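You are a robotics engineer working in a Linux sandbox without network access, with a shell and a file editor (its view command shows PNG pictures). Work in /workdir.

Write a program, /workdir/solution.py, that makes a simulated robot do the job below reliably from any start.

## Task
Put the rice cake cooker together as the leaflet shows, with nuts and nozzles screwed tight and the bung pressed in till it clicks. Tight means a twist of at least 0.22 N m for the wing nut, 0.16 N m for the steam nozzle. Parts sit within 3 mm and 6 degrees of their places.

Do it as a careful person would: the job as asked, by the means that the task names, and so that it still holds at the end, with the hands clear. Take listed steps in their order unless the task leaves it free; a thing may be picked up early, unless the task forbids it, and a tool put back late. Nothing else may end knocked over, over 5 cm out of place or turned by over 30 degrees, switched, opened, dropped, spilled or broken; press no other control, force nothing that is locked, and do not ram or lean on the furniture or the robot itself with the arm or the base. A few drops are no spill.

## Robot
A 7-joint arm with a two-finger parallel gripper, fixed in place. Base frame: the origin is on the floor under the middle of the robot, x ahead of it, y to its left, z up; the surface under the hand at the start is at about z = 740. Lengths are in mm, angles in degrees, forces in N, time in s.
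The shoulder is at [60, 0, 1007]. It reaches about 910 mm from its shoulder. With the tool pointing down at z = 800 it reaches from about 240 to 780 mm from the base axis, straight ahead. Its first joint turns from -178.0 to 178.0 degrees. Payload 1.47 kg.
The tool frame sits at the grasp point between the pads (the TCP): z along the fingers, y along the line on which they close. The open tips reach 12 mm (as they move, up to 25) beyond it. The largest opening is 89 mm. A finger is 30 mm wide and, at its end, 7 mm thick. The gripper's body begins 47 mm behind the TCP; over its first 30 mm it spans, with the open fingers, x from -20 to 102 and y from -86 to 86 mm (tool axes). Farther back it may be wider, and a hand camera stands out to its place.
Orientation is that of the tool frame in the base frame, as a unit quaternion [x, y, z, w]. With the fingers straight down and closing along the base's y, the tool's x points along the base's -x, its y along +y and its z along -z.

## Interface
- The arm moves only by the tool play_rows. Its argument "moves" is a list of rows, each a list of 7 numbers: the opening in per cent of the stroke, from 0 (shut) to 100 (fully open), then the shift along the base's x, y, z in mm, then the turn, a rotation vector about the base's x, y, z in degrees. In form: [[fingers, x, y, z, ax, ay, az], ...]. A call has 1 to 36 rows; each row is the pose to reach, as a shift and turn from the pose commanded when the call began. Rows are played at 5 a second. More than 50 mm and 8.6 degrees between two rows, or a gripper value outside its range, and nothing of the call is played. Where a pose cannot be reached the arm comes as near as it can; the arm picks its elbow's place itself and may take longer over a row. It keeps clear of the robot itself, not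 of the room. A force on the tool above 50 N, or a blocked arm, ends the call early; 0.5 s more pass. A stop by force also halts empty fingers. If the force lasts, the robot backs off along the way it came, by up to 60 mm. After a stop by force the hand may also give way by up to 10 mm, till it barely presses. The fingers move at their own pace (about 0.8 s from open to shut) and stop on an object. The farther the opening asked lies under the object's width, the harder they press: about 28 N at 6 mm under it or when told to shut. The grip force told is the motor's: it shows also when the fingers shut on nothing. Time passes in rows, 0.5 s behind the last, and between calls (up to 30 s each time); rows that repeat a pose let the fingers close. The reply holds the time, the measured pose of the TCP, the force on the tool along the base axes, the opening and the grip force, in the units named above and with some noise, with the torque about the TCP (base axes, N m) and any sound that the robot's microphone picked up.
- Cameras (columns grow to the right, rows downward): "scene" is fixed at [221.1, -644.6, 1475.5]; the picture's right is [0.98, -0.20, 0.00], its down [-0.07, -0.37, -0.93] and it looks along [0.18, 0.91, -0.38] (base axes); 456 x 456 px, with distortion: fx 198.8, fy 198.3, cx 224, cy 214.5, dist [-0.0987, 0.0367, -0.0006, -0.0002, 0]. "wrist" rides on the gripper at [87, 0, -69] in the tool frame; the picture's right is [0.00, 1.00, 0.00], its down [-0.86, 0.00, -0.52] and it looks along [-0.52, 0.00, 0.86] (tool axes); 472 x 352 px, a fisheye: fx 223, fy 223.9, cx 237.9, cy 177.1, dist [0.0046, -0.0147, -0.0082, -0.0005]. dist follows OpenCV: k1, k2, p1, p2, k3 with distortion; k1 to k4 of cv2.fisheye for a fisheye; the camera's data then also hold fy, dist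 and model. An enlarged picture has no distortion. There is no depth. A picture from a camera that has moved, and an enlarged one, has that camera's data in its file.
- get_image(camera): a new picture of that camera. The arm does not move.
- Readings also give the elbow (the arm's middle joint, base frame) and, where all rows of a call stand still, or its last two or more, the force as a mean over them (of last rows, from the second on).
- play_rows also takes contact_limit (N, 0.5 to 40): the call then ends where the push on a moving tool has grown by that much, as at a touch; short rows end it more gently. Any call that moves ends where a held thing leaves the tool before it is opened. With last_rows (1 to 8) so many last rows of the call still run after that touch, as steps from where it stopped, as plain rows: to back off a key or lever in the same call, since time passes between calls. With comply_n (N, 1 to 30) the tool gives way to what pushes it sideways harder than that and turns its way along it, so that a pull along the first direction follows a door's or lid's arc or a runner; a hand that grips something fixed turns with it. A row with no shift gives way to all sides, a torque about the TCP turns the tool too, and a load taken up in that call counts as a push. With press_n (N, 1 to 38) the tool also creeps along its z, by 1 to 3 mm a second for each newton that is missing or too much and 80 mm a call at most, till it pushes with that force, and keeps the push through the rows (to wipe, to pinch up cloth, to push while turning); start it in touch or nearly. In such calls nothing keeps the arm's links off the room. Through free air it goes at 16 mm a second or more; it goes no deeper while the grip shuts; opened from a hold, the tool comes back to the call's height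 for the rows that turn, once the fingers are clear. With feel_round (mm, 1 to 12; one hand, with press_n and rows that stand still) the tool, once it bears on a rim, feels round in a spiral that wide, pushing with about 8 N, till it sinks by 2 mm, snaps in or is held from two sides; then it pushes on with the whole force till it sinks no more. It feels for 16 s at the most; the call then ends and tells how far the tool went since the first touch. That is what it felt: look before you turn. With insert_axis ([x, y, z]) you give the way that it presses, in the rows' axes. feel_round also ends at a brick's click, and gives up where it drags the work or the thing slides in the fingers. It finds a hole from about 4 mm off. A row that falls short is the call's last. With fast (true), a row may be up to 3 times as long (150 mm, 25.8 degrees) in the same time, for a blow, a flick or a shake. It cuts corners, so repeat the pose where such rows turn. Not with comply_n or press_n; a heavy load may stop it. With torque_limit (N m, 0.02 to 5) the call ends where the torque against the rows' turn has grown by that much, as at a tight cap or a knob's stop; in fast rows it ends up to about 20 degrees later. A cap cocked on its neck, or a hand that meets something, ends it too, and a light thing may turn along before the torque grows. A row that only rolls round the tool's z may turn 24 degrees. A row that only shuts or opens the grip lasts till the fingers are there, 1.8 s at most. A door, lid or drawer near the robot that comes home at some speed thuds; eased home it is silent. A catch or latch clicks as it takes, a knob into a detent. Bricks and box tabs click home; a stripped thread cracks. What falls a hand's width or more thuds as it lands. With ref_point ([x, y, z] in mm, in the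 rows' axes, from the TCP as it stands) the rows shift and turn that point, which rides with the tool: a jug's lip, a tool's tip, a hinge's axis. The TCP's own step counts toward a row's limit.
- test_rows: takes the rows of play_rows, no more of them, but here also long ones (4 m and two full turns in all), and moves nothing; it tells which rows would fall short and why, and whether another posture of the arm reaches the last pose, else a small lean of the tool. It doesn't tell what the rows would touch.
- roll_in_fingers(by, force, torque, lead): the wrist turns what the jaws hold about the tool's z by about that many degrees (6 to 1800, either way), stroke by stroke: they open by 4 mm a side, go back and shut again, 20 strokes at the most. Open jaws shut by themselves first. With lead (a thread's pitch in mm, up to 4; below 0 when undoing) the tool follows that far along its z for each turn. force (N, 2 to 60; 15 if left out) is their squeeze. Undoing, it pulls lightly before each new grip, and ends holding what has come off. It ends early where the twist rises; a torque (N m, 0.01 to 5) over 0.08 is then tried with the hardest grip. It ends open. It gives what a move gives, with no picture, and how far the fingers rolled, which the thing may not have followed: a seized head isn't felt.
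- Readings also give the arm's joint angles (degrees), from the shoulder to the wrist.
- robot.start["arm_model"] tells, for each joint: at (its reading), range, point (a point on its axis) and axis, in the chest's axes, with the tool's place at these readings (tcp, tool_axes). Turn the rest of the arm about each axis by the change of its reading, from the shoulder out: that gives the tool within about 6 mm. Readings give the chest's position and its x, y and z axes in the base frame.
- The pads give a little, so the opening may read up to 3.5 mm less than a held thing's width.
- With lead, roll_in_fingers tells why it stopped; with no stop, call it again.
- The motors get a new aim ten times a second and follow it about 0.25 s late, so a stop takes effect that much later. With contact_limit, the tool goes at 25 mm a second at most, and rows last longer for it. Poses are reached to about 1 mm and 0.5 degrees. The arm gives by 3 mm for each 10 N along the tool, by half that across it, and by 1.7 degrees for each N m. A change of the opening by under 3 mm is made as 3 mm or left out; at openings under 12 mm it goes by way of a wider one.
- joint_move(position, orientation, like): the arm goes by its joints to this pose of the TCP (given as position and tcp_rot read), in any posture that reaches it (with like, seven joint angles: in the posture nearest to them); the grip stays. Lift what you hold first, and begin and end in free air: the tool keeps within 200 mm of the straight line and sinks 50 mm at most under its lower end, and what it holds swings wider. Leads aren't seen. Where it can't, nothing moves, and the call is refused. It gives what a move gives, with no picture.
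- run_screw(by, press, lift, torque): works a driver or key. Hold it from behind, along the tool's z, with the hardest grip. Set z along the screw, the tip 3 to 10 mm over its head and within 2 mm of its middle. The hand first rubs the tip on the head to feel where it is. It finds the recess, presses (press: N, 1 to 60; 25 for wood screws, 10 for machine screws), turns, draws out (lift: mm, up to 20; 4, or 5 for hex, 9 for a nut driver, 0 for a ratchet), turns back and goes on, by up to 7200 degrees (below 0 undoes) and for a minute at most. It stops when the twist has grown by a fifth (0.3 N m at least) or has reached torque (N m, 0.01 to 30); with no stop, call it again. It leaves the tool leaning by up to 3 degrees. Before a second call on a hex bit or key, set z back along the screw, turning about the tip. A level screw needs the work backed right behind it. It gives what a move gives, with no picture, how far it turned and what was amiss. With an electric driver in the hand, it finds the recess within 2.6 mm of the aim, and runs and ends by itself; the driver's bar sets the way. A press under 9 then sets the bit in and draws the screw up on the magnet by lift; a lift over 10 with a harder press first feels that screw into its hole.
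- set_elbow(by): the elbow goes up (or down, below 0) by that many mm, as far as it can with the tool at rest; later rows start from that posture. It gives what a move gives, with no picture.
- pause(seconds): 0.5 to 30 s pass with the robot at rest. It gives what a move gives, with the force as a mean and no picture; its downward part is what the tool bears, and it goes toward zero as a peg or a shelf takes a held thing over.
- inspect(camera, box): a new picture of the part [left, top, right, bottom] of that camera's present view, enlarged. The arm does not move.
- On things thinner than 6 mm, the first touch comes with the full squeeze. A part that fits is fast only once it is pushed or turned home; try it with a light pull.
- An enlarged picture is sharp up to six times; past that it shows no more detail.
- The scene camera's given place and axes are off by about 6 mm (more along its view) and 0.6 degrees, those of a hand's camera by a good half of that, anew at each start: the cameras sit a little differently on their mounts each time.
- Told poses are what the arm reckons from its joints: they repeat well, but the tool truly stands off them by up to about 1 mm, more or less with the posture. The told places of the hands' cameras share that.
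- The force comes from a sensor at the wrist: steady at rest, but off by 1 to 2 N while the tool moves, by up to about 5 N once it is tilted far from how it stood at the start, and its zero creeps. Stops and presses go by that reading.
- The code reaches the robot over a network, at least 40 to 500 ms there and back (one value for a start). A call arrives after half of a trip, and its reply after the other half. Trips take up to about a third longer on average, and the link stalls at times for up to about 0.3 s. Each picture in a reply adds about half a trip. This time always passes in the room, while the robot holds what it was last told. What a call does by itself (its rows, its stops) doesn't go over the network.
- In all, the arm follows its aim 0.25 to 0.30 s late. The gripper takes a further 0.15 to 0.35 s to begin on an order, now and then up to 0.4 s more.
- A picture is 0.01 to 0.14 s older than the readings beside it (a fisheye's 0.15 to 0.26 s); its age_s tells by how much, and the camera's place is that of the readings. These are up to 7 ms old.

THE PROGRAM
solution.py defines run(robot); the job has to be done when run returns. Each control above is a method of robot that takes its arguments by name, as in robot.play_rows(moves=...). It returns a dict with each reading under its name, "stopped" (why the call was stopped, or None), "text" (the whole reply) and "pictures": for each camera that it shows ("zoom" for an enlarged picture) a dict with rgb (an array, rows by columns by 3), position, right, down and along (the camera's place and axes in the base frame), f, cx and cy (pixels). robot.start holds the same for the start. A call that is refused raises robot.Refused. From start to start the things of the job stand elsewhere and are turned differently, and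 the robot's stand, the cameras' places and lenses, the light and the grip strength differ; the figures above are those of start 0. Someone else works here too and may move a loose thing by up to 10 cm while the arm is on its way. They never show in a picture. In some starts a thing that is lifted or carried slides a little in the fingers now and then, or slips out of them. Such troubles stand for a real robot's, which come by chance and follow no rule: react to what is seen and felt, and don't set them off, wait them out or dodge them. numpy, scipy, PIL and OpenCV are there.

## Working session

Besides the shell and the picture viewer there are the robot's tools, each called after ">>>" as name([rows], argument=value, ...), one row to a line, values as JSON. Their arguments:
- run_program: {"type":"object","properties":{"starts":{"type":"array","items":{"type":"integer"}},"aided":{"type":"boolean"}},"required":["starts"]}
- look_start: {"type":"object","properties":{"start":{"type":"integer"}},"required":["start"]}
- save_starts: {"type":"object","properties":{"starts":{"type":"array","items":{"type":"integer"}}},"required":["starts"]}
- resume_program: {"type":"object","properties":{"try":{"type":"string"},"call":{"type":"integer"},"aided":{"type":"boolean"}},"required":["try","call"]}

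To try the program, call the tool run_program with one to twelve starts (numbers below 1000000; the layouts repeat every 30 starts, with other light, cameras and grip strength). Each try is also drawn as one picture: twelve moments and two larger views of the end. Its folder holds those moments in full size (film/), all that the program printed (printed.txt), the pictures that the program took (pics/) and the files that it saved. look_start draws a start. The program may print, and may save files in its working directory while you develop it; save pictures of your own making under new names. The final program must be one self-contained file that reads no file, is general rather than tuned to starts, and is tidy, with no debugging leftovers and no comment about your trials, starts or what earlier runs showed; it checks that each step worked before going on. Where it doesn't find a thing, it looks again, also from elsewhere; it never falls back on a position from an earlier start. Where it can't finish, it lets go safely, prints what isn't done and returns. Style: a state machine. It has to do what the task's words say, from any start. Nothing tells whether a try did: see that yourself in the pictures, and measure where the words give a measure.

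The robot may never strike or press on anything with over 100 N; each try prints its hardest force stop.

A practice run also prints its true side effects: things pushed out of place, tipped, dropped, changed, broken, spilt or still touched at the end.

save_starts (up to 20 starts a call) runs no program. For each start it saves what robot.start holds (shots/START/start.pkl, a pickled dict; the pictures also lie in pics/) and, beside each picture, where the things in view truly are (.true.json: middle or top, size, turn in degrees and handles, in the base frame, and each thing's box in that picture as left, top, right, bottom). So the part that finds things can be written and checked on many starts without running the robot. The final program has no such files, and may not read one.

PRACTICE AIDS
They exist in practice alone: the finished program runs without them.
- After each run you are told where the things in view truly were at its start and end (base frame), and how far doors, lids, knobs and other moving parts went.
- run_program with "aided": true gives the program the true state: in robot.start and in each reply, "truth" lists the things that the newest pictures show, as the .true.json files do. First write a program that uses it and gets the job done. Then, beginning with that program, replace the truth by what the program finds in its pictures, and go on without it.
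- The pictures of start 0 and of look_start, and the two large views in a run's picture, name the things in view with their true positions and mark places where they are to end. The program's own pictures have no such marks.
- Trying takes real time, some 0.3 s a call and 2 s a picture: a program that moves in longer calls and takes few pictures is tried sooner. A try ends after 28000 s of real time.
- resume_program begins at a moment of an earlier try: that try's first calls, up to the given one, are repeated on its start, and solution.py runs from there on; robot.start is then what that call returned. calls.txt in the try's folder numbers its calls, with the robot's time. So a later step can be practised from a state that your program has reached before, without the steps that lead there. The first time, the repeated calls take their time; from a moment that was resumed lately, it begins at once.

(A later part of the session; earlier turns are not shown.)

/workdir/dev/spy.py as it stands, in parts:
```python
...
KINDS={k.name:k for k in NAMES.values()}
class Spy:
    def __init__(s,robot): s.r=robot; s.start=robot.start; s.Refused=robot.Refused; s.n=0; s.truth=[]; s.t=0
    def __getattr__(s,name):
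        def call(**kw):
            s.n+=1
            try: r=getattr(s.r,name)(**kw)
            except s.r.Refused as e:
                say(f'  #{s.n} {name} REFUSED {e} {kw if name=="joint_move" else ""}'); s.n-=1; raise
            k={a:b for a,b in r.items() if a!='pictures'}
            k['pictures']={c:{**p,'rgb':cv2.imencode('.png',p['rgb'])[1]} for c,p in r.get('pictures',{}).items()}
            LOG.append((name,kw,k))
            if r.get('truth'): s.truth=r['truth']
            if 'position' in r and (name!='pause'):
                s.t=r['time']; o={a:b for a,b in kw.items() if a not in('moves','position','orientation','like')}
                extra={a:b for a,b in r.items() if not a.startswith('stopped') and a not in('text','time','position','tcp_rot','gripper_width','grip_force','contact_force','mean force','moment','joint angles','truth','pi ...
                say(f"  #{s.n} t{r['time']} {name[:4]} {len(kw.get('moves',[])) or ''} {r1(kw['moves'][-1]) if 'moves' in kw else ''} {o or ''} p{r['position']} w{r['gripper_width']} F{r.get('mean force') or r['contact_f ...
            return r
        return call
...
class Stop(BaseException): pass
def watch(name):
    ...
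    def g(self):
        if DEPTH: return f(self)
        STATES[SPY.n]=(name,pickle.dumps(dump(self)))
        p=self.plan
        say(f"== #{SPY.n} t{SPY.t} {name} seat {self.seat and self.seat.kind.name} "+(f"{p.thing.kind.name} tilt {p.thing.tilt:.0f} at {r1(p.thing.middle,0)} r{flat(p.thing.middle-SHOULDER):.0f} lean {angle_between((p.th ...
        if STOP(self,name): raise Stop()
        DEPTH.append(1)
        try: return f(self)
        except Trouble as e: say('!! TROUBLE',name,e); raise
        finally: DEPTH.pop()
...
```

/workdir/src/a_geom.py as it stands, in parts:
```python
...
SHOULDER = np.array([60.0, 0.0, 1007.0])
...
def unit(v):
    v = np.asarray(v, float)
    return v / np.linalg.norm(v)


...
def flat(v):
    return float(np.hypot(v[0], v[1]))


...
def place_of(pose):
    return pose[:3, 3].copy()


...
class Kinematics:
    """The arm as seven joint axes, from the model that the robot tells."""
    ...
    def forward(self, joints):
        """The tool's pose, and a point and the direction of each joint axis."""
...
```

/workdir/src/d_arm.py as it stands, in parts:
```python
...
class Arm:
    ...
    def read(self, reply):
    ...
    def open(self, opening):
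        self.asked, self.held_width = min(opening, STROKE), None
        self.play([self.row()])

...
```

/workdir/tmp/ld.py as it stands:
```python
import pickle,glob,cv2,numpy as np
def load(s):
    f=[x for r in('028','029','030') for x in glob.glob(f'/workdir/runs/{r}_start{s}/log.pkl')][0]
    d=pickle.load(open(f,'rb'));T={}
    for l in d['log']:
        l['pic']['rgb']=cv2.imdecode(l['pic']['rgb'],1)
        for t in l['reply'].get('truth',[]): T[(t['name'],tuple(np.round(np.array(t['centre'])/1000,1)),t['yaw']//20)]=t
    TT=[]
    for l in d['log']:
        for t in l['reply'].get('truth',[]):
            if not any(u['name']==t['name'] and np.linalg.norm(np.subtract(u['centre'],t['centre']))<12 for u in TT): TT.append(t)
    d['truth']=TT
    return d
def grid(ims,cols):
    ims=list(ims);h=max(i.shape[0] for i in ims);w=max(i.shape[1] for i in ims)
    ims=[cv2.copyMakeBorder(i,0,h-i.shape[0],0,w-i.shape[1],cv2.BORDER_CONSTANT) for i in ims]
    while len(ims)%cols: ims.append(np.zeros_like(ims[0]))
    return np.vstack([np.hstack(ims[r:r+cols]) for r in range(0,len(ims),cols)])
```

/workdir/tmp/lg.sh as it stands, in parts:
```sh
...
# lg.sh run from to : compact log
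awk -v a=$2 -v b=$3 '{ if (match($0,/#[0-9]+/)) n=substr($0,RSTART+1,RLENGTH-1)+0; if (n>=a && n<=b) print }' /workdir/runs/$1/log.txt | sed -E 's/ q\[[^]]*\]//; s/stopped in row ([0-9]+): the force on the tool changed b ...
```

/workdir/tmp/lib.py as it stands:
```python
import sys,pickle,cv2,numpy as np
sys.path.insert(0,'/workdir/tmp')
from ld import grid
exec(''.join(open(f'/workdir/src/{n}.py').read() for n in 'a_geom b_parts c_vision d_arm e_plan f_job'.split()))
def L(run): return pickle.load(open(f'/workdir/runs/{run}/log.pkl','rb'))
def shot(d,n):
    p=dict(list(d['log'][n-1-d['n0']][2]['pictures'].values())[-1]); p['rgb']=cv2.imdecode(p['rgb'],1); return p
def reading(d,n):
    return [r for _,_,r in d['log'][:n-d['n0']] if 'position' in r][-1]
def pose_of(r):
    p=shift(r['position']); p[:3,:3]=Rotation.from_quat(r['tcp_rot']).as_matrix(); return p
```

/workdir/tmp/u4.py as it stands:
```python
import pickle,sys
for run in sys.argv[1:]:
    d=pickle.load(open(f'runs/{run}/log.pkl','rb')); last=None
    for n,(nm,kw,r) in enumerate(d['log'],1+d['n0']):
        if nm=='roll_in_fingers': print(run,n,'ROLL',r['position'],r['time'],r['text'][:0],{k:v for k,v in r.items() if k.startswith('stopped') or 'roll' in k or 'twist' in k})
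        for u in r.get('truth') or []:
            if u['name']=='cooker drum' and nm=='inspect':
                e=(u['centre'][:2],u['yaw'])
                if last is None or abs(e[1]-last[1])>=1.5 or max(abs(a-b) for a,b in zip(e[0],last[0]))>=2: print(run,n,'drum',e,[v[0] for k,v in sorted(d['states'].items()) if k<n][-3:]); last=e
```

```bash
cd /workdir; ls runs | tail -7; ls -la runs/036_start4 | head; du -sh runs/036_*; df -h /workdir | tail -1; for s in 2 4 6 7 8 9; do echo "--- $s"; grep -E "^DROP|TROUBLE|GIVE|^== .* pick " runs/036_start$s/log.txt | head -90 | sed -E 's/^== (#[0-9]+) t[0-9.]+ pick seat (wing nut|steam nozzle|bung|bamboo tube) /\1 /; s/\.0//g; s/, /,/g; s/wing //; s/steam //; s/bamboo //; s/!! TROUBLE/!!/' | cut -c1-80 | tr '\n' ';' | cut -c1-3300; echo; done
```

```text
035_start5
036_start2
036_start4
036_start6
036_start7
036_start8
036_start9
total 10028
drwxr-xr-x  4 agent agent    4096 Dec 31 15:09 .
drwxr-xr-x 80 agent agent    4096 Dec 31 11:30 ..
-rw-r--r--  1 agent agent  695176 Jan  1  1970 calls.txt
drwxr-xr-x  2 agent agent    4096 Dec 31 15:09 film
-rw-r--r--  1 agent agent  885376 Jan  1  1970 film.png
-rw-r--r--  1 agent agent 8056412 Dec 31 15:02 log.txt
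drwxr-xr-x  2 agent agent   12288 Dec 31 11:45 pics
-rw-r--r--  1 agent agent  494874 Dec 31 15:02 printed.txt
-rw-r--r--  1 agent agent   97051 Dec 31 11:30 solution.py
126M	runs/036_start2
46M	runs/036_start4
184M	runs/036_start6
199M	runs/036_start7
120M	runs/036_start8
118M	runs/036_start9
/dev/vda        252G  3.9G   78G   5% /
--- 2
#30 nut tilt 90 at [613,188,748] r584 lean 12 to [621,182,740];#49 nut tilt 90 at [101,509,748] r511 lean 12 to [620,20,740];#72 nut tilt 0 at [621,182,751] r590 lean 0 seat;DROP nut at [621,182,740] h124 lean19;#108 nozzle tilt 102 at [284,312,751] r384 lean 18 to [730,118,740];#135 nozzle tilt 102 at [160,462,751] r473 lean 18 to [158,460,740];#164 nozzle tilt 102 at [85,583,751] r584 lean 24 to [3,600,755];#183 nozzle tilt 102 at [19,589,751] r590 lean 18 to [60,560,740];#210 nozzle tilt 0 at [730,118,760] r680 lean 0 seat;#217 nozzle tilt 0 at [716,119,760] r667 lean 0 seat;DROP nozzle at [730,118,740] h80 lean19;#249 nut tilt 119 at [580,209,747] r560 lean 26 to [621,182,740];#269 nut tilt 0 at [621,182,751] r590 lean 0 seat;#274 nut tilt 0 at [613,177,751] r580 lean 0 seat;DROP nut at [621,182,740] h68 lean34;#309 bung tilt 0 at [721,274,755] r716 lean 12 to [707,210,740];#326 bung tilt 0 at [707,210,755] r680 lean 0 seat;DROP bung at [707,210,740] h127 lean31;#358 tube tilt 0 at [77,674,795] r674 lean 0 seat;DROP tube at [60,650,740] h116 lean17;#390 nut tilt 90 at [608,201,749] r584 lean 0 to [545,121,740];#416 nut tilt 0 at [545,121,751] r500 lean 0 seat;#421 nut tilt 0 at [537,121,751] r493 lean 0 seat;DROP nut at [545,121,740] h77 lean22;#453 nozzle tilt 102 at [750,65,751] r693 lean 18 to [740,24,740];#487 nozzle tilt 0 at [740,24,760] r680 lean 0 seat;!! pick there is no free way for the arm;#510 nozzle tilt 0 at [727,23,760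] r667 lean 0 seat;DROP nozzle at [740,24,740] h99 lean41;#542 bung tilt 0 at [652,182,755] r619 lean 0 seat;#546 bung tilt 90 at [648,182,753] r615 lean 0 to [739,39,753];!! pick the bung is not where it was;#575 bung tilt 0 at [656,290,755] r663 lean 0 seat;!! pick the bung is not where it was;#601 bung tilt 0 at [656,289,755] r662 lean 0 seat;!! pick the bung is not where it was;#623 bung tilt 0 at [656,290,755] r663 lean 0 seat;!! pick the bung is not where it was;GIVE UP;#645 nut tilt 90 at [608,127,749] r563 lean 0 to [740,24,740];#678 nut tilt 0 at [740,24,751] r680 lean 0 seat;!! pick there is no free way for the arm;#701 nut tilt 0 at [617,19,751] r557 lean 0 seat;DROP nut at [552,87,740] h65 lean30;#733 tube tilt 90 at [2,731,756] r733 lean 18 to [60,680,740];#755 tube tilt 90 at [-80,757,756] r770 lean 36 to [-71,633,756];#776 tube tilt 90 at [-35,673,756] r680 lean 18 to [-35,673,740];#794 tube tilt 0 at [150,626,795] r632 lean 0 seat;DROP tube at [146,614,740] h99 lean40;

--- 4
#33 nut tilt 90 at [292,-6,748] r232 lean 12 to [476,-375,740];#58 nut tilt 90 at [348,-49,748] r292 lean 12 to [325,-424,740];#86 nut tilt 0 at [476,-375,751] r560 lean 0 seat;DROP nut at [476,-375,740] h80 lean36;#125 nozzle tilt 102 at [265,323,751] r383 lean 18 to [459,-475,740];#147 nozzle tilt 102 at [336,369,751] r461 lean 18 to [362,360,740];#171 nozzle tilt 102 at [506,296,751] r535 lean 12 to [561,312,755];#192 nozzle tilt 102 at [571,295,751] r590 lean 18 to [572,-400,740];#213 nozzle tilt 0 at [459,-475,760] r620 lean 0 seat;DROP nozzle at [459,-475,740] h77 lean53;#248 nut tilt 119 at [483,-337,747] r541 lean 0 to [673,244,753];#268 nut tilt 119 at [663,243,747] r650 lean 26 to [512,-468,740];#288 nut tilt 0 at [325,-419,751] r496 lean 0 seat;DROP nut at [325,-424,740] h53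 lean34;#329 bung tilt 0 at [494,-240,755] r496 lean 0 seat;DROP bung at [707,210,740] h110 lean43;#366 tube tilt 0 at [288,525,795] r572 lean 0 seat;DROP tube at [324,594,740] h133 lean43;#404 nut tilt 0 at [340,-442,751] r523 lean 0 seat;DROP nut at [341,-449,740] h89 lean24;#488 nozzle tilt 102 at [514,-355,751] r576 lean 18 to [545,-280,740];#506 nozzle tilt 0 at [545,-280,760] r560 lean 0 seat;#511 nozzle tilt 0 at [536,-280,760] r552 lean 0 seat;DROP nozzle at [545,-280,740] h101 lean19;!! choose there is no way to take the bung;!! choose there is no way to take the bung;!! look_closer the arm was stopped: it fell short;!! recover the arm was stopped: stopped in row 2: the arm was blocked (arm near ;GIVE UP;!! recover the arm was stopped: it fell short;!! recover the arm was stopped: it fell short;!! recover the arm was stopped: it fell short;!! recover the arm was stopped: it fell short;GIVE UP;!! recover the arm was stopped: it fell short;!! recover the arm was stopped: it fell short;!! recover the arm was stopped: it fell short;!! recover the arm was stopped: it fell short;GIVE UP;!! recover the arm was stopped: it fell short;!! recover the arm was stopped: it fell short;!! recover the arm was stopped: it fell short;!! recover the arm was stopped: it fell short;GIVE UP;!! recover the arm was stopped: it fell short;!! recover the arm was stopped: it fell short;!! recover the arm was stopped: it fell short;!! recover the arm was stopped: it fell short;GIVE UP;!! recover the arm was stopped: it fell short;!! recover the arm was stopped: it fell short;!! recover the arm was stopped: it fell short;!! recover the arm was stopped: it fell short;GIVE UP;!! recover the arm was stopped: it fell short;!! recover the arm was stopped: it fell short;!! recover the arm was stopped: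 it fell short;!! recover the arm was stopped: it fell short;GIVE UP;!! recover the arm was stopped: it fell short;!! recover the arm was stopped: it fell short;!! recover the arm was stopped: it fell short;!! recover the arm was stopped: it fell short;GIVE UP;!! recover the arm was stopped: it fell short;!! recover the arm was stopped: it fell short;!! recover the arm was stopped: it fell short;!! recover the arm was stopped: it fell short;GIVE UP;!! recover the arm was stopped: it fell short;!! recover the arm was stopped: it fell short;!! recover the arm was stopped: it fell short;!! recover the arm was stopped: it fell short;GIVE UP;!! recover the arm was stopped: it fell short;!! reco

--- 6
#33 nut tilt 90 at [717,169,748] r678 lean 12 to [710,23,740];#53 nut tilt 90 at [22,497,748] r498 lean 12 to [-44,679,748];!! transfer the part slipped out of the fingers;#94 nut tilt 90 at [23,633,749] r634 lean 24 to [-45,678,749];#116 nut tilt 90 at [-35,673,749] r680 lean 0 to [-35,673,740];#120 nut tilt 119 at [-22,668,747] r673 lean 12 to [-35,673,740];!! transfer the part slipped out of the fingers;#160 nut tilt 90 at [-36,726,749] r732 lean 12 to [-72,658,749];!! transfer the part slipped out of the fingers;#200 nut tilt 90 at [-88,656,749] r672 lean 0 to [-25,603,749];#221 nut tilt 90 at [-26,614,749] r620 lean 0 to [-35,673,740];#240 nut tilt 0 at [-35,673,751] r680 lean 0 seat;#245 nut tilt 0 at [-32,665,751] r672 lean 0 seat;DROP nut at [-35,673,740] h70 lean23;#279 nozzle tilt 102 at [218,408,751] r438 lean 18 to [590,-18,740];#310 nozzle tilt 102 at [319,223,751] r342 lean 18 to [700,-113,740];#329 nozzle tilt 102 at [184,504,751] r519 lean 10 to [214,538,740];#351 nozzle tilt 0 at [590,-18,760] r530 lean 0 seat;DROP nozzle at [590,-18,740] h123 lean18;#439 nut tilt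 90 at [3,676,749] r678 lean 0 to [-35,673,740];#461 nut tilt 0 at [-35,673,751] r680 lean 0 seat;DROP nut at [-35,673,740] h89 lean49;#516 bung tilt 0 at [646,155,755] r606 lean 0 seat;DROP bung at [662,150,740] h54 lean31;#554 tube tilt 0 at [104,444,795] r446 lean 0 seat;DROP tube at [173,394,740] h134 lean47;#610 nut tilt 0 at [706,20,751] r646 lean 0 seat;DROP nut at [710,23,740] h123 lean46;#660 nozzle tilt 102 at [650,-112,751] r601 lean 0 to [571,-24,755];#678 nozzle tilt 102 at [590,-18,751] r530 lean 18 to [590,-18,740];#682 nozzle tilt 102 at [589,-23,751] r529 lean 18 to [590,-18,740];#702 nozzle tilt 0 at [590,-18,760] r530 lean 0 seat;#707 nozzle tilt 0 at [575,-14,760] r515 lean 0 seat;DROP nozzle at [590,-18,740] h83 lean55;#749 bung tilt 180 at [619,156,755] r580 lean 18 to [620,20,740];#769 bung tilt 0 at [620,20,755] r560 lean 0 seat;#778 bung tilt 90 at [617,19,753] r557 lean 0 to [689,33,753];#782 bung tilt 180 at [612,19,755] r553 lean 18 to [620,20,740];#786 bung tilt 90 at [617,18,753] r557 lean 0 to [689,33,753];#790 bung tilt 0 at [617,19,755] r557 lean 0 seat;#798 bung tilt 90 at [617,19,753] r557 lean 0 to [689,33,753];#802 bung tilt 0 at [617,19,755] r557 lean 0 seat;#810 bung tilt 90 at [617,19,753] r557 lean 0 to [689,33,753];#814 bung tilt 180 at [612,19,755] r553 lean 18 to [620,20,740];#818 bung tilt 90 at [617,19,753] r557 lean 0 to [689,33,753];#836 bung tilt 90 at [680,22,753] r620 lean 18 to [680,22,740];#840 bung tilt 90 at [674,16,753] r614 lean 18 to [680,22,740];#844 bung tilt 90 at [679,20,753] r619 lean 18 to [680,22,740];GIVE UP;#916 nut tilt 0 at [-45,693,751] r701 lean 0 seat;DROP nut at [-35,673,740] h88 lean30;#972 tube tilt 0 at [278,535,795] r578 lean 0 seat;#976 tube tilt 90 at [269,522,756] r562 lean 12 to [188,447,756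];#985 tube tilt 90 at [252,515,756] r549 lean 36 to [158,341,756];!! transfer the part slipped out of the fingers;#1069 tube tilt 90 at [288,535,756] r582 lean 12 to [188,447,756];#1090 tube tilt 90 at [173,394,756] r410 lean 18 to [662,150,740];#1111 tube tilt 0 at [662,150,795] r620 lean 0 seat;DROP tube at [662,150,740] h56 lean41;

--- 7
#30 nut tilt 90 at [317,-160,748] r303 lean 12 to [611,97,740];#79 nut tilt 90 at [397,-155,748] r371 lean 12 to [740,-24,740];#112 nut tilt 0 at [611,97,751] r560 lean 0 seat;DROP nut at [611,97,740] h95 lean43;#150 nozzle tilt 102 at [444,-478,751] r613 lean 0 to [75,-693,755];#169 nozzle tilt 102 at [60,-680,751] r680 lean 18 to [60,-680,740];#188 nozzle tilt 102 at [453,-104,751] r407 lean 0 to [728,182,755];#210 nozzle tilt 102 at [720,165,751] r680 lean 18 to [720,165,740];!! transfer the arm was stopped: stopped in row 3: the arm was blocked (forearm ;#255 nozzle tilt 102 at [642,-103,751] r591 lean 18 to [720,165,740];#275 nozzle tilt 102 at [461,-179,751] r439 lean 24 to [430,-133,755];#295 nozzle tilt 102 at [412,-142,751] r380 lean 18 to [-111,-596,740];#316 nozzle tilt 0 at [-111,-596,760] r620 lean 0 seat;#321 nozzle tilt 0 at [-110,-587,760] r611 lean 0 seat;DROP nozzle at [-111,-596,740] h94 lean46;#366 nut tilt 90 at [615,82,749] r561 lean 0 to [617,59,740];#384 nut tilt 0 at [617,59,751] r560 lean 0 seat;DROP nut at [617,59,740] h99 lean29;#435 bung tilt 0 at [214,-739,755] r755 lean 12 to [-81,-665,740];#455 bung tilt 0 at [-81,-665,755] r680 lean 0 seat;DROP bung at [-81,-665,740] h120 lean41;#521 tube tilt 0 at [494,15,795] r434 lean 0 seat;DROP tube at [412,-142,740] h109 lean52;#616 nut tilt 90 at [611,36,748] r552 lean 0 to [617,59,740];#620 nut tilt 119 at [613,38,747] r554 lean 0 to [646,-111,753];#638 nut tilt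 119 at [641,-102,747] r590 lean 26 to [617,59,740];#664 nut tilt 0 at [617,59,751] r560 lean 0 seat;#669 nut tilt 0 at [609,54,751] r552 lean 0 seat;DROP nut at [617,59,740] h52 lean44;#741 nozzle tilt 0 at [62,-665,760] r665 lean 0 seat;DROP nozzle at [60,-680,740] h72 lean31;#804 bung tilt 0 at [-35,-447,755] r457 lean 0 seat;!! pick the bung is not where it was;#885 bung tilt 0 at [-35,-447,755] r457 lean 0 seat;!! pick the fingers closed to 20 mm;#953 bung tilt 180 at [-35,-440,755] r450 lean 0 to [-111,-596,770];!! pick the bung is not where it was;#1015 bung tilt 90 at [-32,-439,753] r449 lean 0 to [-125,-602,753];!! pick the bung is not where it was;GIVE UP;#1101 nut tilt 0 at [735,-19,751] r675 lean 0 seat;DROP nut at [706,-68,740] h56 lean51;#1168 tube tilt 90 at [515,-209,756] r501 lean 18 to [557,52,740];#1173 tube tilt 90 at [514,-208,756] r499 lean 24 to [461,-117,756];#1191 tube tilt 90 at [412,-142,756] r380 lean 18 to [557,52,740];#1213 tube tilt 0 at [557,52,795] r500 lean 0 seat;DROP tube at [557,52,740] h126 lean48;

--- 8
#29 nut tilt 90 at [42,474,748] r474 lean 12 to [-79,654,748];#50 nut tilt 90 at [-81,665,748] r680 lean 0 to [-81,665,740];!! pick the fingers closed to 16 mm;#83 nut tilt 119 at [-94,620,747] r639 lean 26 to [-81,665,740];#93 nut tilt 119 at [-94,619,747] r638 lean 12 to [-81,665,740];#112 nut tilt 0 at [-81,665,751] r680 lean 0 seat;#117 nut tilt 0 at [-79,657,751] r672 lean 0 seat;DROP nut at [-81,665,740] h106 lean38;#148 nozzle tilt 102 at [186,493,751] r509 lean 18 to [241,498,740];#168 nozzle tilt 102 at [187,351,751] r373 lean 18 to [720,-165,740];#191 nozzle tilt 102 at [285,285,751] r363 lean 10 to [239,402,740];#212 nozzle tilt 0 at [241,498,760] r530 lean 0 seat;#219 nozzle tilt 0 at [238,483,760] r515 lean 0 seat;DROP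 nozzle at [13,678,740] h72 lean49;#259 nut tilt 119 at [-114,679,747] r701 lean 0 to [238,489,753];#279 nut tilt 119 at [241,498,747] r530 lean 26 to [-81,665,740];!! transfer the part slipped out of the fingers;#312 nut tilt 90 at [143,613,748] r619 lean 44 to [-72,658,748];!! pick the part slipped out of the fingers;#347 nut tilt 0 at [406,170,751] r386 lean 0 to [359,234,740];#364 nut tilt 0 at [359,234,751] r380 lean 0 seat;DROP nut at [402,167,740] h100 lean50;#400 bung tilt 0 at [535,158,755] r501 lean 0 seat;DROP bung at [720,165,740] h68 lean28;#439 tube tilt 0 at [153,440,795] r450 lean 0 seat;DROP tube at [125,465,740] h85 lean42;#474 nut tilt 119 at [404,149,747] r375 lean 26 to [468,165,740];#496 nut tilt 0 at [468,165,751] r440 lean 0 seat;#501 nut tilt 0 at [460,164,751] r432 lean 0 seat;DROP nut at [440,154,740] h101 lean36;#544 nozzle tilt 102 at [45,642,751] r642 lean 12 to [-53,667,755];#563 nozzle tilt 102 at [-35,673,751] r680 lean 18 to [-35,673,740];#583 nozzle tilt 0 at [-35,673,760] r680 lean 0 seat;#588 nozzle tilt 0 at [-41,667,760] r675 lean 0 seat;DROP nozzle at [-35,673,740] h91 lean18;#630 bung tilt 180 at [735,214,755] r708 lean 18 to [730,118,740];#649 bung tilt 0 at [730,118,755] r680 lean 0 seat;#653 bung tilt 180 at [725,122,755] r676 lean 18 to [730,118,740];#657 bung tilt 90 at [723,123,753] r675 lean 0 to [345,237,753];#661 bung tilt 0 at [729,122,755] r680 lean 0 seat;DROP bung at [720,165,740] h113 lean46;#696 nut tilt 119 at [464,188,747] r446 lean 0 to [404,176,753];#714 nut tilt 119 at [402,167,747] r380 lean 26 to [468,165,740];#736 nut tilt 0 at [468,165,751] r440 lean 0 seat;DROP nut at [440,154,740] h137 lean29;#777 tube tilt 0 at [133,508,795] r513 lean 0 seat;DROP tube at [125,465,740] h113 lean19;

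--- 9
#31 nut tilt 90 at [27,528,748] r529 lean 12 to [560,17,740];#57 nut tilt 90 at [121,602,748] r605 lean 12 to [716,61,748];#80 nut tilt 90 at [706,68,748] r650 lean 12 to [706,68,740];!! pick the fingers closed to 26 mm;#115 nut tilt 119 at [698,68,747] r642 lean 26 to [706,68,740];#134 nut tilt 0 at [706,68,751] r650 lean 0 seat;DROP nut at [706,68,740] h131 lean27;#166 nozzle tilt 102 at [53,455,751] r455 lean 18 to [680,-22,740];#188 nozzle tilt 102 at [121,406,751] r411 lean 18 to [93,469,740];#210 nozzle tilt 102 at [193,350,751] r374 lean 24 to [324,291,755];#231 nozzle tilt 102 at [304,291,751] r380 lean 18 to [493,76,740];#258 nozzle tilt 0 at [493,76,760] r440 lean 0 seat;#263 nozzle tilt 0 at [478,79,760] r425 lean 0 seat;DROP nozzle at [690,255,740] h56 lean46;#298 nut tilt 90 at [705,126,749] r657 lean 0 to [743,80,749];#316 nut tilt 90 at [736,71,749] r680 lean 0 to [736,71,740];#335 nut tilt 0 at [556,18,751] r496 lean 0 seat;DROP nut at [557,52,740] h51 lean43;#377 bung tilt 0 at [623,173,755] r589 lean 0 seat;DROP bung at [650,192,740] h66 lean34;#409 tube tilt 0 at [180,569,795] r582 lean 0 seat;DROP tube at [146,614,740] h63 lean15;#444 nut tilt 119 at [558,74,747] r503 lean 26 to [557,52,740];#469 nut tilt 0 at [730,72,751] r674 lean 0 seat;DROP nut at [736,71,740] h105 lean44;#505 nozzle tilt 102 at [761,213,751] r733 lean 18 to [690,255,740];#524 nozzle tilt 0 at [671,-19,760] r611 lean 0 seat;DROP nozzle at [677,-65,740] h64 lean48;#588 bung tilt 180 at [603,175,755] r571 lean 18 to [647,-62,740];#596 bung tilt 90 at [598,176,753] r566 lean 18 to [647,-62,740];#616 bung tilt 0 at [647,-62,755] r590 lean 0 seat;DROP bung at [647,-62,740] h107 lean42;#652 nut tilt 90 at [733,87,749] r679 lean 0 to [747,33,749];#670 nut tilt 90 at [740,24,749] r680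 lean 0 to [740,24,740];#689 nut tilt 0 at [740,24,751] r680 lean 0 seat;#694 nut tilt 0 at [731,26,751] r672 lean 0 seat;DROP nut at [740,24,740] h63 lean41;#729 tube tilt 0 at [146,634,795] r640 lean 0 seat;DROP tube at [647,-62,740] h68 lean35;
```

```bash
cd /workdir
python3 - <<'E'
s=open('/workdir/dev/spy.py').read()
s=s.replace("            s.n+=1\n","            s.n+=1; CALLS[0]+=1\n            if CALLS[0]>CAP: raise Stop()\n").replace("class Spy:","CALLS=[0]; CAP=1700\nclass Spy:")
open('/workdir/dev/spy.py','w').write(s)
E
n=$(grep -n "look_closer the arm was stopped" runs/036_start4/log.txt | head -1 | cut -d: -f1); sed -n "$((n-16)),$((n+9))p" runs/036_start4/log.txt | sed -E 's/\.0([],])/\1/g; s/, /,/g' | cut -c1-260; rm -f runs/036_start4/printed.txt; echo; grep -h -B7 "forearm on" runs/036_start7/log.txt | head -9 | sed -E 's/\.0([],])/\1/g; s/, /,/g' | cut -c1-260; echo;  grep -h -B5 "no free way" runs/036_start2/log.txt | sed -E 's/\.0([],])/\1/g; s/, /,/g' | cut -c1-260;  python3 tmp/u4.py 036_start6 | cut -c1-200
```

```text
    REC #617 wing nut 0.82 moved [5,2.5,-3.9] 20 err[-0,-0.5,0.3] yaw0.1 tilt 119/118
  #618 t1041.1 play 1 [100,0,0,0,0,0,0]  p[337.4,-406.6,828] w88.8 F[-0.34,0.28,-0.28] M-0.01 q[-50,11,-5,132,2,27,-1]  
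  #619 t1042.7 join    p[223.3,-451.2,1127.2] w88.8 F[0,0.2,-1.8] M-0.01 q[-69,-22,-1,125,-1,47,0]  
  #622 t1046.5 join    p[-62.8,-463.3,1126.1] w88.8 F[0.7,0.5,-1.6] M-0.05 q[-102,-22,-3,125,-2,47,1]  
== #624 t1046.5 take_stock seat bung 
    LOOSE #624 zzle[573,-392]t0 zzle[511,-368]t102  nut[349,-412]t119  nut[759,-353]t90 | doubt ring[344,-213] late[218,-240] lid[218,-243]
== #624 t1046.5 look_closer seat bung 
  #625 t1055.5 join    p[373.2,-233,940.7] w88.8 F[-0.5,0.6,-0.2] M-0.02 q[-36,-21,0,145,-1,46,1]  
    REC #627 sealing ring 0.98 moved [3.6,2.3,0] 0 err[-0.4,0.3,0] yaw tilt 0/0
  #628 t1058.4 join    p[235.4,-266,973.2] w88.8 F[-0.3,0.2,0.1] M-0.02 q[-57,-39,0,153,0,56,0]  
    REC #630 splash plate 0.24 moved [-3.6,6.7,0] 0 err[-335.6,-155.3,0] yaw tilt 0/0
  #631 joint_move REFUSED it found no way there; nothing moved {'position': [261.73387956619075,-199.3575637273544,965.545608922668],'like': [-43.7689478179957,-47.58947555884057,0.6922246337466244,158.13767181635535,-2.0720176800809327,59.736707024791166,-55.
  #631 t1061.5 play 3 [100,9.4,16.8,-1.2,-1.7,2.5,17.2]  p[245.6,-248.8,970.9] w88.8 F[-0.8,0.2,-0.5] M0.02 q[-51,-41,-2,154,-2,57,-12]  
  #632 t1063.9 play 3 [100,7,16.8,-1.7,-1.7,2.6,17.3]  p[251.1,-232.4,969.4] w88.8 F[-0.3,0.1,-0.2] M0.0 q[-52,-43,2,155,1,58,-29]  
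  #633 t1064.8 play 3 [100,5.8,16.5,-2,-1.7,2.5,17.3]  p[251.9,-230.9,969.4] w88.8 F[-0.1,0.1,0.1] M-0.01 q[-52,-43,2,155,0,58,-30]  {'out of reach,approached as far as the arm can': "row 1 (row 1: the arm would meet the robot's body; short by 4.0 mm and 4.0 d
  #634 t1065.7 play 3 [100,5.2,15.3,-1.6,-1.8,2.1,15.7]  p[251.6,-229.3,969.6] w88.8 F[-0.2,0,-0.1] M0.0 q[-52,-44,2,156,0,58,-31]  {'out of reach,approached as far as the arm can': "row 1 (row 1: the arm would meet the robot's body; short by 4.0 mm and 4.0 de
!! TROUBLE look_closer the arm was stopped: it fell short
== #634 t1065.7 recover seat bung 
  #635 t1066.6 play 1 [100,0,0,0,0,0,0]  p[251.7,-229.4,969.6] w88.8 F[-0.3,0.11,-0.22] M-0.01 q[-52,-44,2,156,0,58,-31]  
  #636 t1067.5 play 3 [100,0,0,70,0,0,0]  p[251.6,-229.3,969.4] w88.8 F[-0.3,0.3,-0.4] M-0.01 q[-51,-44,2,156,0,58,-31] stopped in row 2: the arm was blocked (arm near the robot's body) {'out of reach,approached as far as the arm can': "row 1 (row 1: the arm w
!! TROUBLE recover the arm was stopped: stopped in row 2: the arm was blocked (arm near the robot's body); the commanded pose is now the measured one
GIVE UP
== #636 t1067.5 recover seat bung 
  #637 t1068.4 play 1 [100,0,0,0,0,0,0]  p[251.6,-229.3,969.7] w88.8 F[-0.27,0.31,-0.28] M0.0 q[-51,-44,2,156,0,58,-31]  {'stops so far': 1}
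  #638 t1069.3 play 3 [100,0,0,70,0,0,0]  p[252,-229.3,973.7] w88.8 F[-0.2,0.1,-0.4] M-0.01 q[-51,-44,2,155,0,59,-31]  {'out of reach,approached as far as the arm can': "row 1 (row 1: the arm would meet the robot's body; short by 19.0 mm and 0.0 degrees)",'sto
  #639 t1070.3 play 3 [100,-0.4,0,65.7,0,0,0]  p[251.9,-229.2,973.4] w88.8 F[-0.5,0.1,-0.4] M0.0 q[-51,-44,2,155,0,59,-31]  {'out of reach,approached as far as the arm can': "row 1 (row 1: the arm would meet the robot's body; short by 22.0 mm and 0.0 degrees)"

  #220 t331.9 play 1 [42.8,0,0,0.9,0,0,0]  p[719.9,165.6,768.3] w38.0 F[0.1,0,-0.3] M0.01 q[10,48,1,84,21,39,112]  
  #221 t333.3 play 2 [0,0,0,0,0,0,0]  p[720,165.6,768.3] w24.8 F[0.12,0.11,-0.12] M0.0 q[10,48,1,84,21,39,112]  
  #222 t334.4 play 2 [0,0,0,35.6,-0,0,0]  p[719.9,165.4,803.9] w24.8 F[0.2,-0.1,-0.7] M0.01 q[10,44,1,84,20,43,113]  
  #223 t335.8 play 4 [0,-7.5,-15.2,52.3,-0,0,0]  p[712.4,149.8,856.1] w24.8 F[0,-0.1,-0.8] M0.0 q[9,38,0,85,20,48,113]  
== #223 t335.8 transfer seat steam nozzle 
  #224 t339.8 join    p[703.2,159.4,915.9] w24.8 F[0.4,-0.3,-0.5] M0.06 q[14,29,0,125,0,-36,0]  
  #225 t341.1 join    p[703.4,160.3,845.8] w24.8 F[-0.1,-0.4,-0.7] M0.06 q[14,40,0,122,0,-44,0]  
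  #226 t342.2 play 3 [0,0,0,-58,0,-0,-0]  p[703.7,160.3,826.9] w24.8 F[0.4,-0.1,-0.7] M0.02 q[14,43,0,120,0,-46,0] stopped in row 3: the arm was blocked (forearm on something outside) {'the forearm leant on something,up to 38 N': '','stops so far': 1}
!! TROUBLE transfer the arm was stopped: stopped in row 3: the arm was blocked (forearm on something outside); the commanded pose is now the measured one

  #486 t879.6 play 1 [47.3,0,0,0,0,0,0]  p[724.3,16.7,765.4] w41.5 F[0.13,0.11,0.43] M-0.01 q[-57,80,63,115,4,-25,-81]  
  #487 t881.6 play 5 [47.3,0,-0,80.5,-0,-0,0]  p[724.5,15.8,846.2] w41.5 F[0,0.4,0] M-0.04 q[-59,66,66,119,10,-22,-75]  
== #487 t881.6 choose seat steam nozzle 
== #487 t881.6 pick seat steam nozzle steam nozzle tilt 0 at [740,24,760] r680 lean 0 seat
  #488 t883.1 play 1 [41.7,0,0,0,0,0,0]  p[724.7,15.8,846.3] w36.8 F[0,0.41,0.08] M-0.02 q[-59,66,66,119,10,-22,-75]  
!! TROUBLE pick there is no free way for the arm
--
  #677 t1249.9 play 1 [62.4,0,0,0,0,0,0]  p[731.1,18.9,770] w55.2 F[0.19,0.08,0.83] M0.01 q[-58,84,71,112,22,-26,-102]  
  #678 t1251.9 play 5 [62.4,0,-0,79.2,-0,-0,0]  p[730.8,19.8,849.2] w55.2 F[0.8,0.4,0.4] M0.01 q[-59,70,73,116,30,-23,-96]  
== #678 t1251.9 choose seat wing nut 
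== #678 t1251.9 pick seat wing nut wing nut tilt 0 at [740,24,751] r680 lean 0 seat
  #679 t1253.6 play 1 [27,0,0,0,0,0,0]  p[731,19.5,849.3] w24.0 F[0.53,0.38,0.43] M0.01 q[-59,70,73,116,30,-23,-96]  
!! TROUBLE pick there is no free way for the arm
036_start6 4 drum ([404.0, 479.0], -138.0) ['survey']
036_start6 1094 drum ([400.0, 478.0], -122.0) ['pick', 'transfer', 'pick']
```

```bash
cd /workdir; cat > tmp/u9.py <<'E'
exec(open('/workdir/tmp/lib.py').read())
import re,glob
K=Kinematics(L('036_start2')['start'])
for f in sorted(glob.glob('runs/03[56]_*/log.txt')):
    q=None
    for i,l in enumerate(open(f)):
        if i>3000: break
        if 'REFUSED' in l and 'like' in l:
            like=np.array(eval(re.search(r"'like': (\[[^]]*\])",l).group(1)))
            a,b=K.forward(q)[0],K.forward(like)[0]
            path=[place_of(K.forward(s)[0]) for s in np.linspace(q,like,21)]
            dev=max(np.linalg.norm(np.cross(p-path[0],unit(path[-1]-path[0]))) for p in path); sink=min(path[0][2],path[-1][2])-min(p[2] for p in path)
            print(f[7:-8],l.split()[0],q.astype(int),'->',np.round(like).astype(int),'r%.0f z%.0f'%(flat(place_of(b)-SHOULDER),b[2,3]),'dev %.0f sink %.0f'%(dev,sink),l.split('REFUSED')[1][:22])
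        m=re.search(r' q(\[[^]]*\])',l)
        if m: q=np.array(eval(m.group(1)),float)
q=np.array([14,43,0,120,0,-46,0.]); T,P,A=K.forward(q); print(np.round(P), np.round(place_of(T)))
E
python3 tmp/u9.py | sed 's/  */ /g'
```

```text
5_start0 #173 [ 46 7 0 131 27 42 83] -> [ 60 31 1 109 123 32 -143] r664 z846 dev 14 sink 0 it found no way there
5_start0 #313 [ 56 -9 4 126 4 52 165] -> [ 18 -11 0 162 0 -33 0] r483 z995 dev 70 sink 21 it found no way there
5_start1 #136 [ 24 3 10 136 -1 41 -94] -> [ 41 0 1 140 -120 33 141] r521 z919 dev 48 sink 0 it found no way there
5_start1 #364 [ -36 -4 -3 143 0 40 -169] -> [-37 11 -1 155 0 -17 -84] r457 z799 dev 2 sink 0 it found no way there
5_start12 #133 [-30 -9 -2 147 -10 52 -31] -> [-42 2 0 173 0 -57 0] r423 z915 dev 71 sink 24 it found no way there
5_start18 #222 [-12 -49 0 151 10 84 57] -> [-22 9 0 162 0 -53 0] r483 z915 dev 22 sink 4 it found no way there
5_start3 #177 [ 53 -2 6 130 15 46 110] -> [ 64 32 1 109 123 32 -143] r665 z845 dev 45 sink 0 it found no way there
5_start3 #417 [ 13 1 0 124 -22 56 -80] -> [ 10 27 0 158 0 -67 0] r483 z846 dev 42 sink 26 it found no way there
5_start5 #194 [ 40 -28 -1 168 13 30 134] -> [ 26 27 0 167 0 -76 0] r423 z845 dev 22 sink 16 it found no way there
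6_start2 #123 [ 51 -17 1 160 23 23 130] -> [ 10 40 0 122 0 -44 0] r663 z846 dev 71 sink 0 it found no way there
6_start2 #152 [ 65 -7 3 120 20 62 100] -> [ 78 5 0 167 0 -55 0] r453 z916 dev 80 sink 15 it found no way there
6_start2 #198 [ 87 22 1 110 23 40 107] -> [ 90 15 0 150 0 -47 0] r543 z916 dev 48 sink 12 it found no way there
6_start2 #404 [ 18 28 3 100 -2 52 -117] -> [ 14 8 0 161 0 -51 0] r490 z919 dev 26 sink 10 it found no way there
6_start2 #467 [ 2 41 -2 80 21 50 112] -> [ -4 31 1 109 123 32 -143] r665 z846 dev 14 sink 0 it found no way there
6_start2 #659 [ 13 26 0 104 0 50 86] -> [ -3 32 1 108 122 31 -142] r671 z849 dev 54 sink 4 it found no way there
6_start4 #47 [-13 -48 -1 178 15 48 99] -> [-42 31 0 146 0 -59 0] r543 z844 dev 45 sink 0 it found no way there
6_start4 #72 [ -8 -36 0 174 -6 31 -158] -> [-58 28 0 157 0 -67 0] r483 z844 dev 91 sink 0 it found no way there
6_start4 #562 [-56 -36 0 146 0 61 0] -> [-35 -47 1 153 -3 65 -48] r287 z994 dev 5 sink 0 it found no way there
6_start4 #631 [-57 -39 0 153 0 56 0] -> [-44 -48 1 158 -2 60 -56] r284 z965 dev 2 sink 0 it found no way there
6_start6 #135 [ 95 32 -2 84 10 54 139] -> [ 98 40 0 122 0 -44 0] r662 z845 dev 52 sink 6 it found no way there
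6_start6 #295 [ 71 -17 0 147 -12 34 -150] -> [ -2 12 0 156 0 -50 0] r513 z916 dev 123 sink 12 it found no way there
6_start7 #44 [ -29 -32 0 172 -10 30 -147] -> [ -28 -44 1 165 -6 47 -151] r289 z914 dev 4 sink 0 it found no way there
6_start7 #46 [ -25 -44 -2 165 -9 48 -148] -> [ 16 4 1 136 -120 33 141] r545 z914 dev 94 sink 0 it found no way there
6_start7 #66 [-87 -43 109 146 21 -26 37] -> [ 18 15 1 135 -129 39 153] r545 z845 dev 115 sink 0 it found no way there
6_start7 #95 [-18 -12 2 139 -13 57 -66] -> [ 4 32 -1 109 -123 32 143] r665 z845 dev 96 sink 0 it found no way there
6_start7 #536 [ 3 -7 -1 119 0 69 0] -> [-22 -47 -1 175 -2 0 -44] r380 z1004 dev 27 sink 2 it found no way there
6_start7 #654 [ -3 14 2 113 -34 44 -98] -> [ 6 31 0 147 0 -60 0] r539 z844 dev 52 sink 17 it found no way there
6_start7 #1227 [ 3 8 3 113 -1 60 1] -> [ 5 -7 1 155 -1 -15 -39] r500 z951 dev 25 sink 12 it found no way there
6_start8 #488 [ 16 -16 -2 161 48 27 86] -> [ 19 5 -1 165 24 -25 43] r411 z810 dev 19 sink 2 it found no way there
6_start8 #514 [ 22 3 0 135 0 43 106] -> [ 22 -12 0 167 0 -10 35] r410 z871 dev 3 sink 2 it found no way there
6_start8 #728 [ 13 -13 1 157 47 33 78] -> [ 18 7 0 163 23 -22 39] r415 z800 dev 18 sink 2 it found no way there
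6_start9 #47 [ 48 4 1 139 1 0 -83] -> [ 2 9 0 162 0 -53 0] r483 z915 dev 57 sink 9 it found no way there
6_start9 #246 [ 57 -23 2 150 -20 44 -111] -> [ 10 26 0 168 0 -76 0] r423 z846 dev 102 sink 12 it found no way there
6_start9 #348 [ 0 13 2 121 -1 46 -91] -> [ 6 17 0 152 0 -33 59] r500 z822 dev 28 sink 14 it found no way there
6_start9 #458 [ 15 10 4 130 -42 39 -76] -> [ 6 8 0 163 0 -53 0] r479 z915 dev 36 sink 21 it found no way there
[[ 60. 0. 1007.]
 [ 60. 0. 1007.]
 [ 254. 48. 1221.]
 [ 291. 58. 1186.]
 [ 460. 100. 881.]
 [ 460. 100. 881.]
 [ 578. 129. 904.]] [707. 161. 836.]
```

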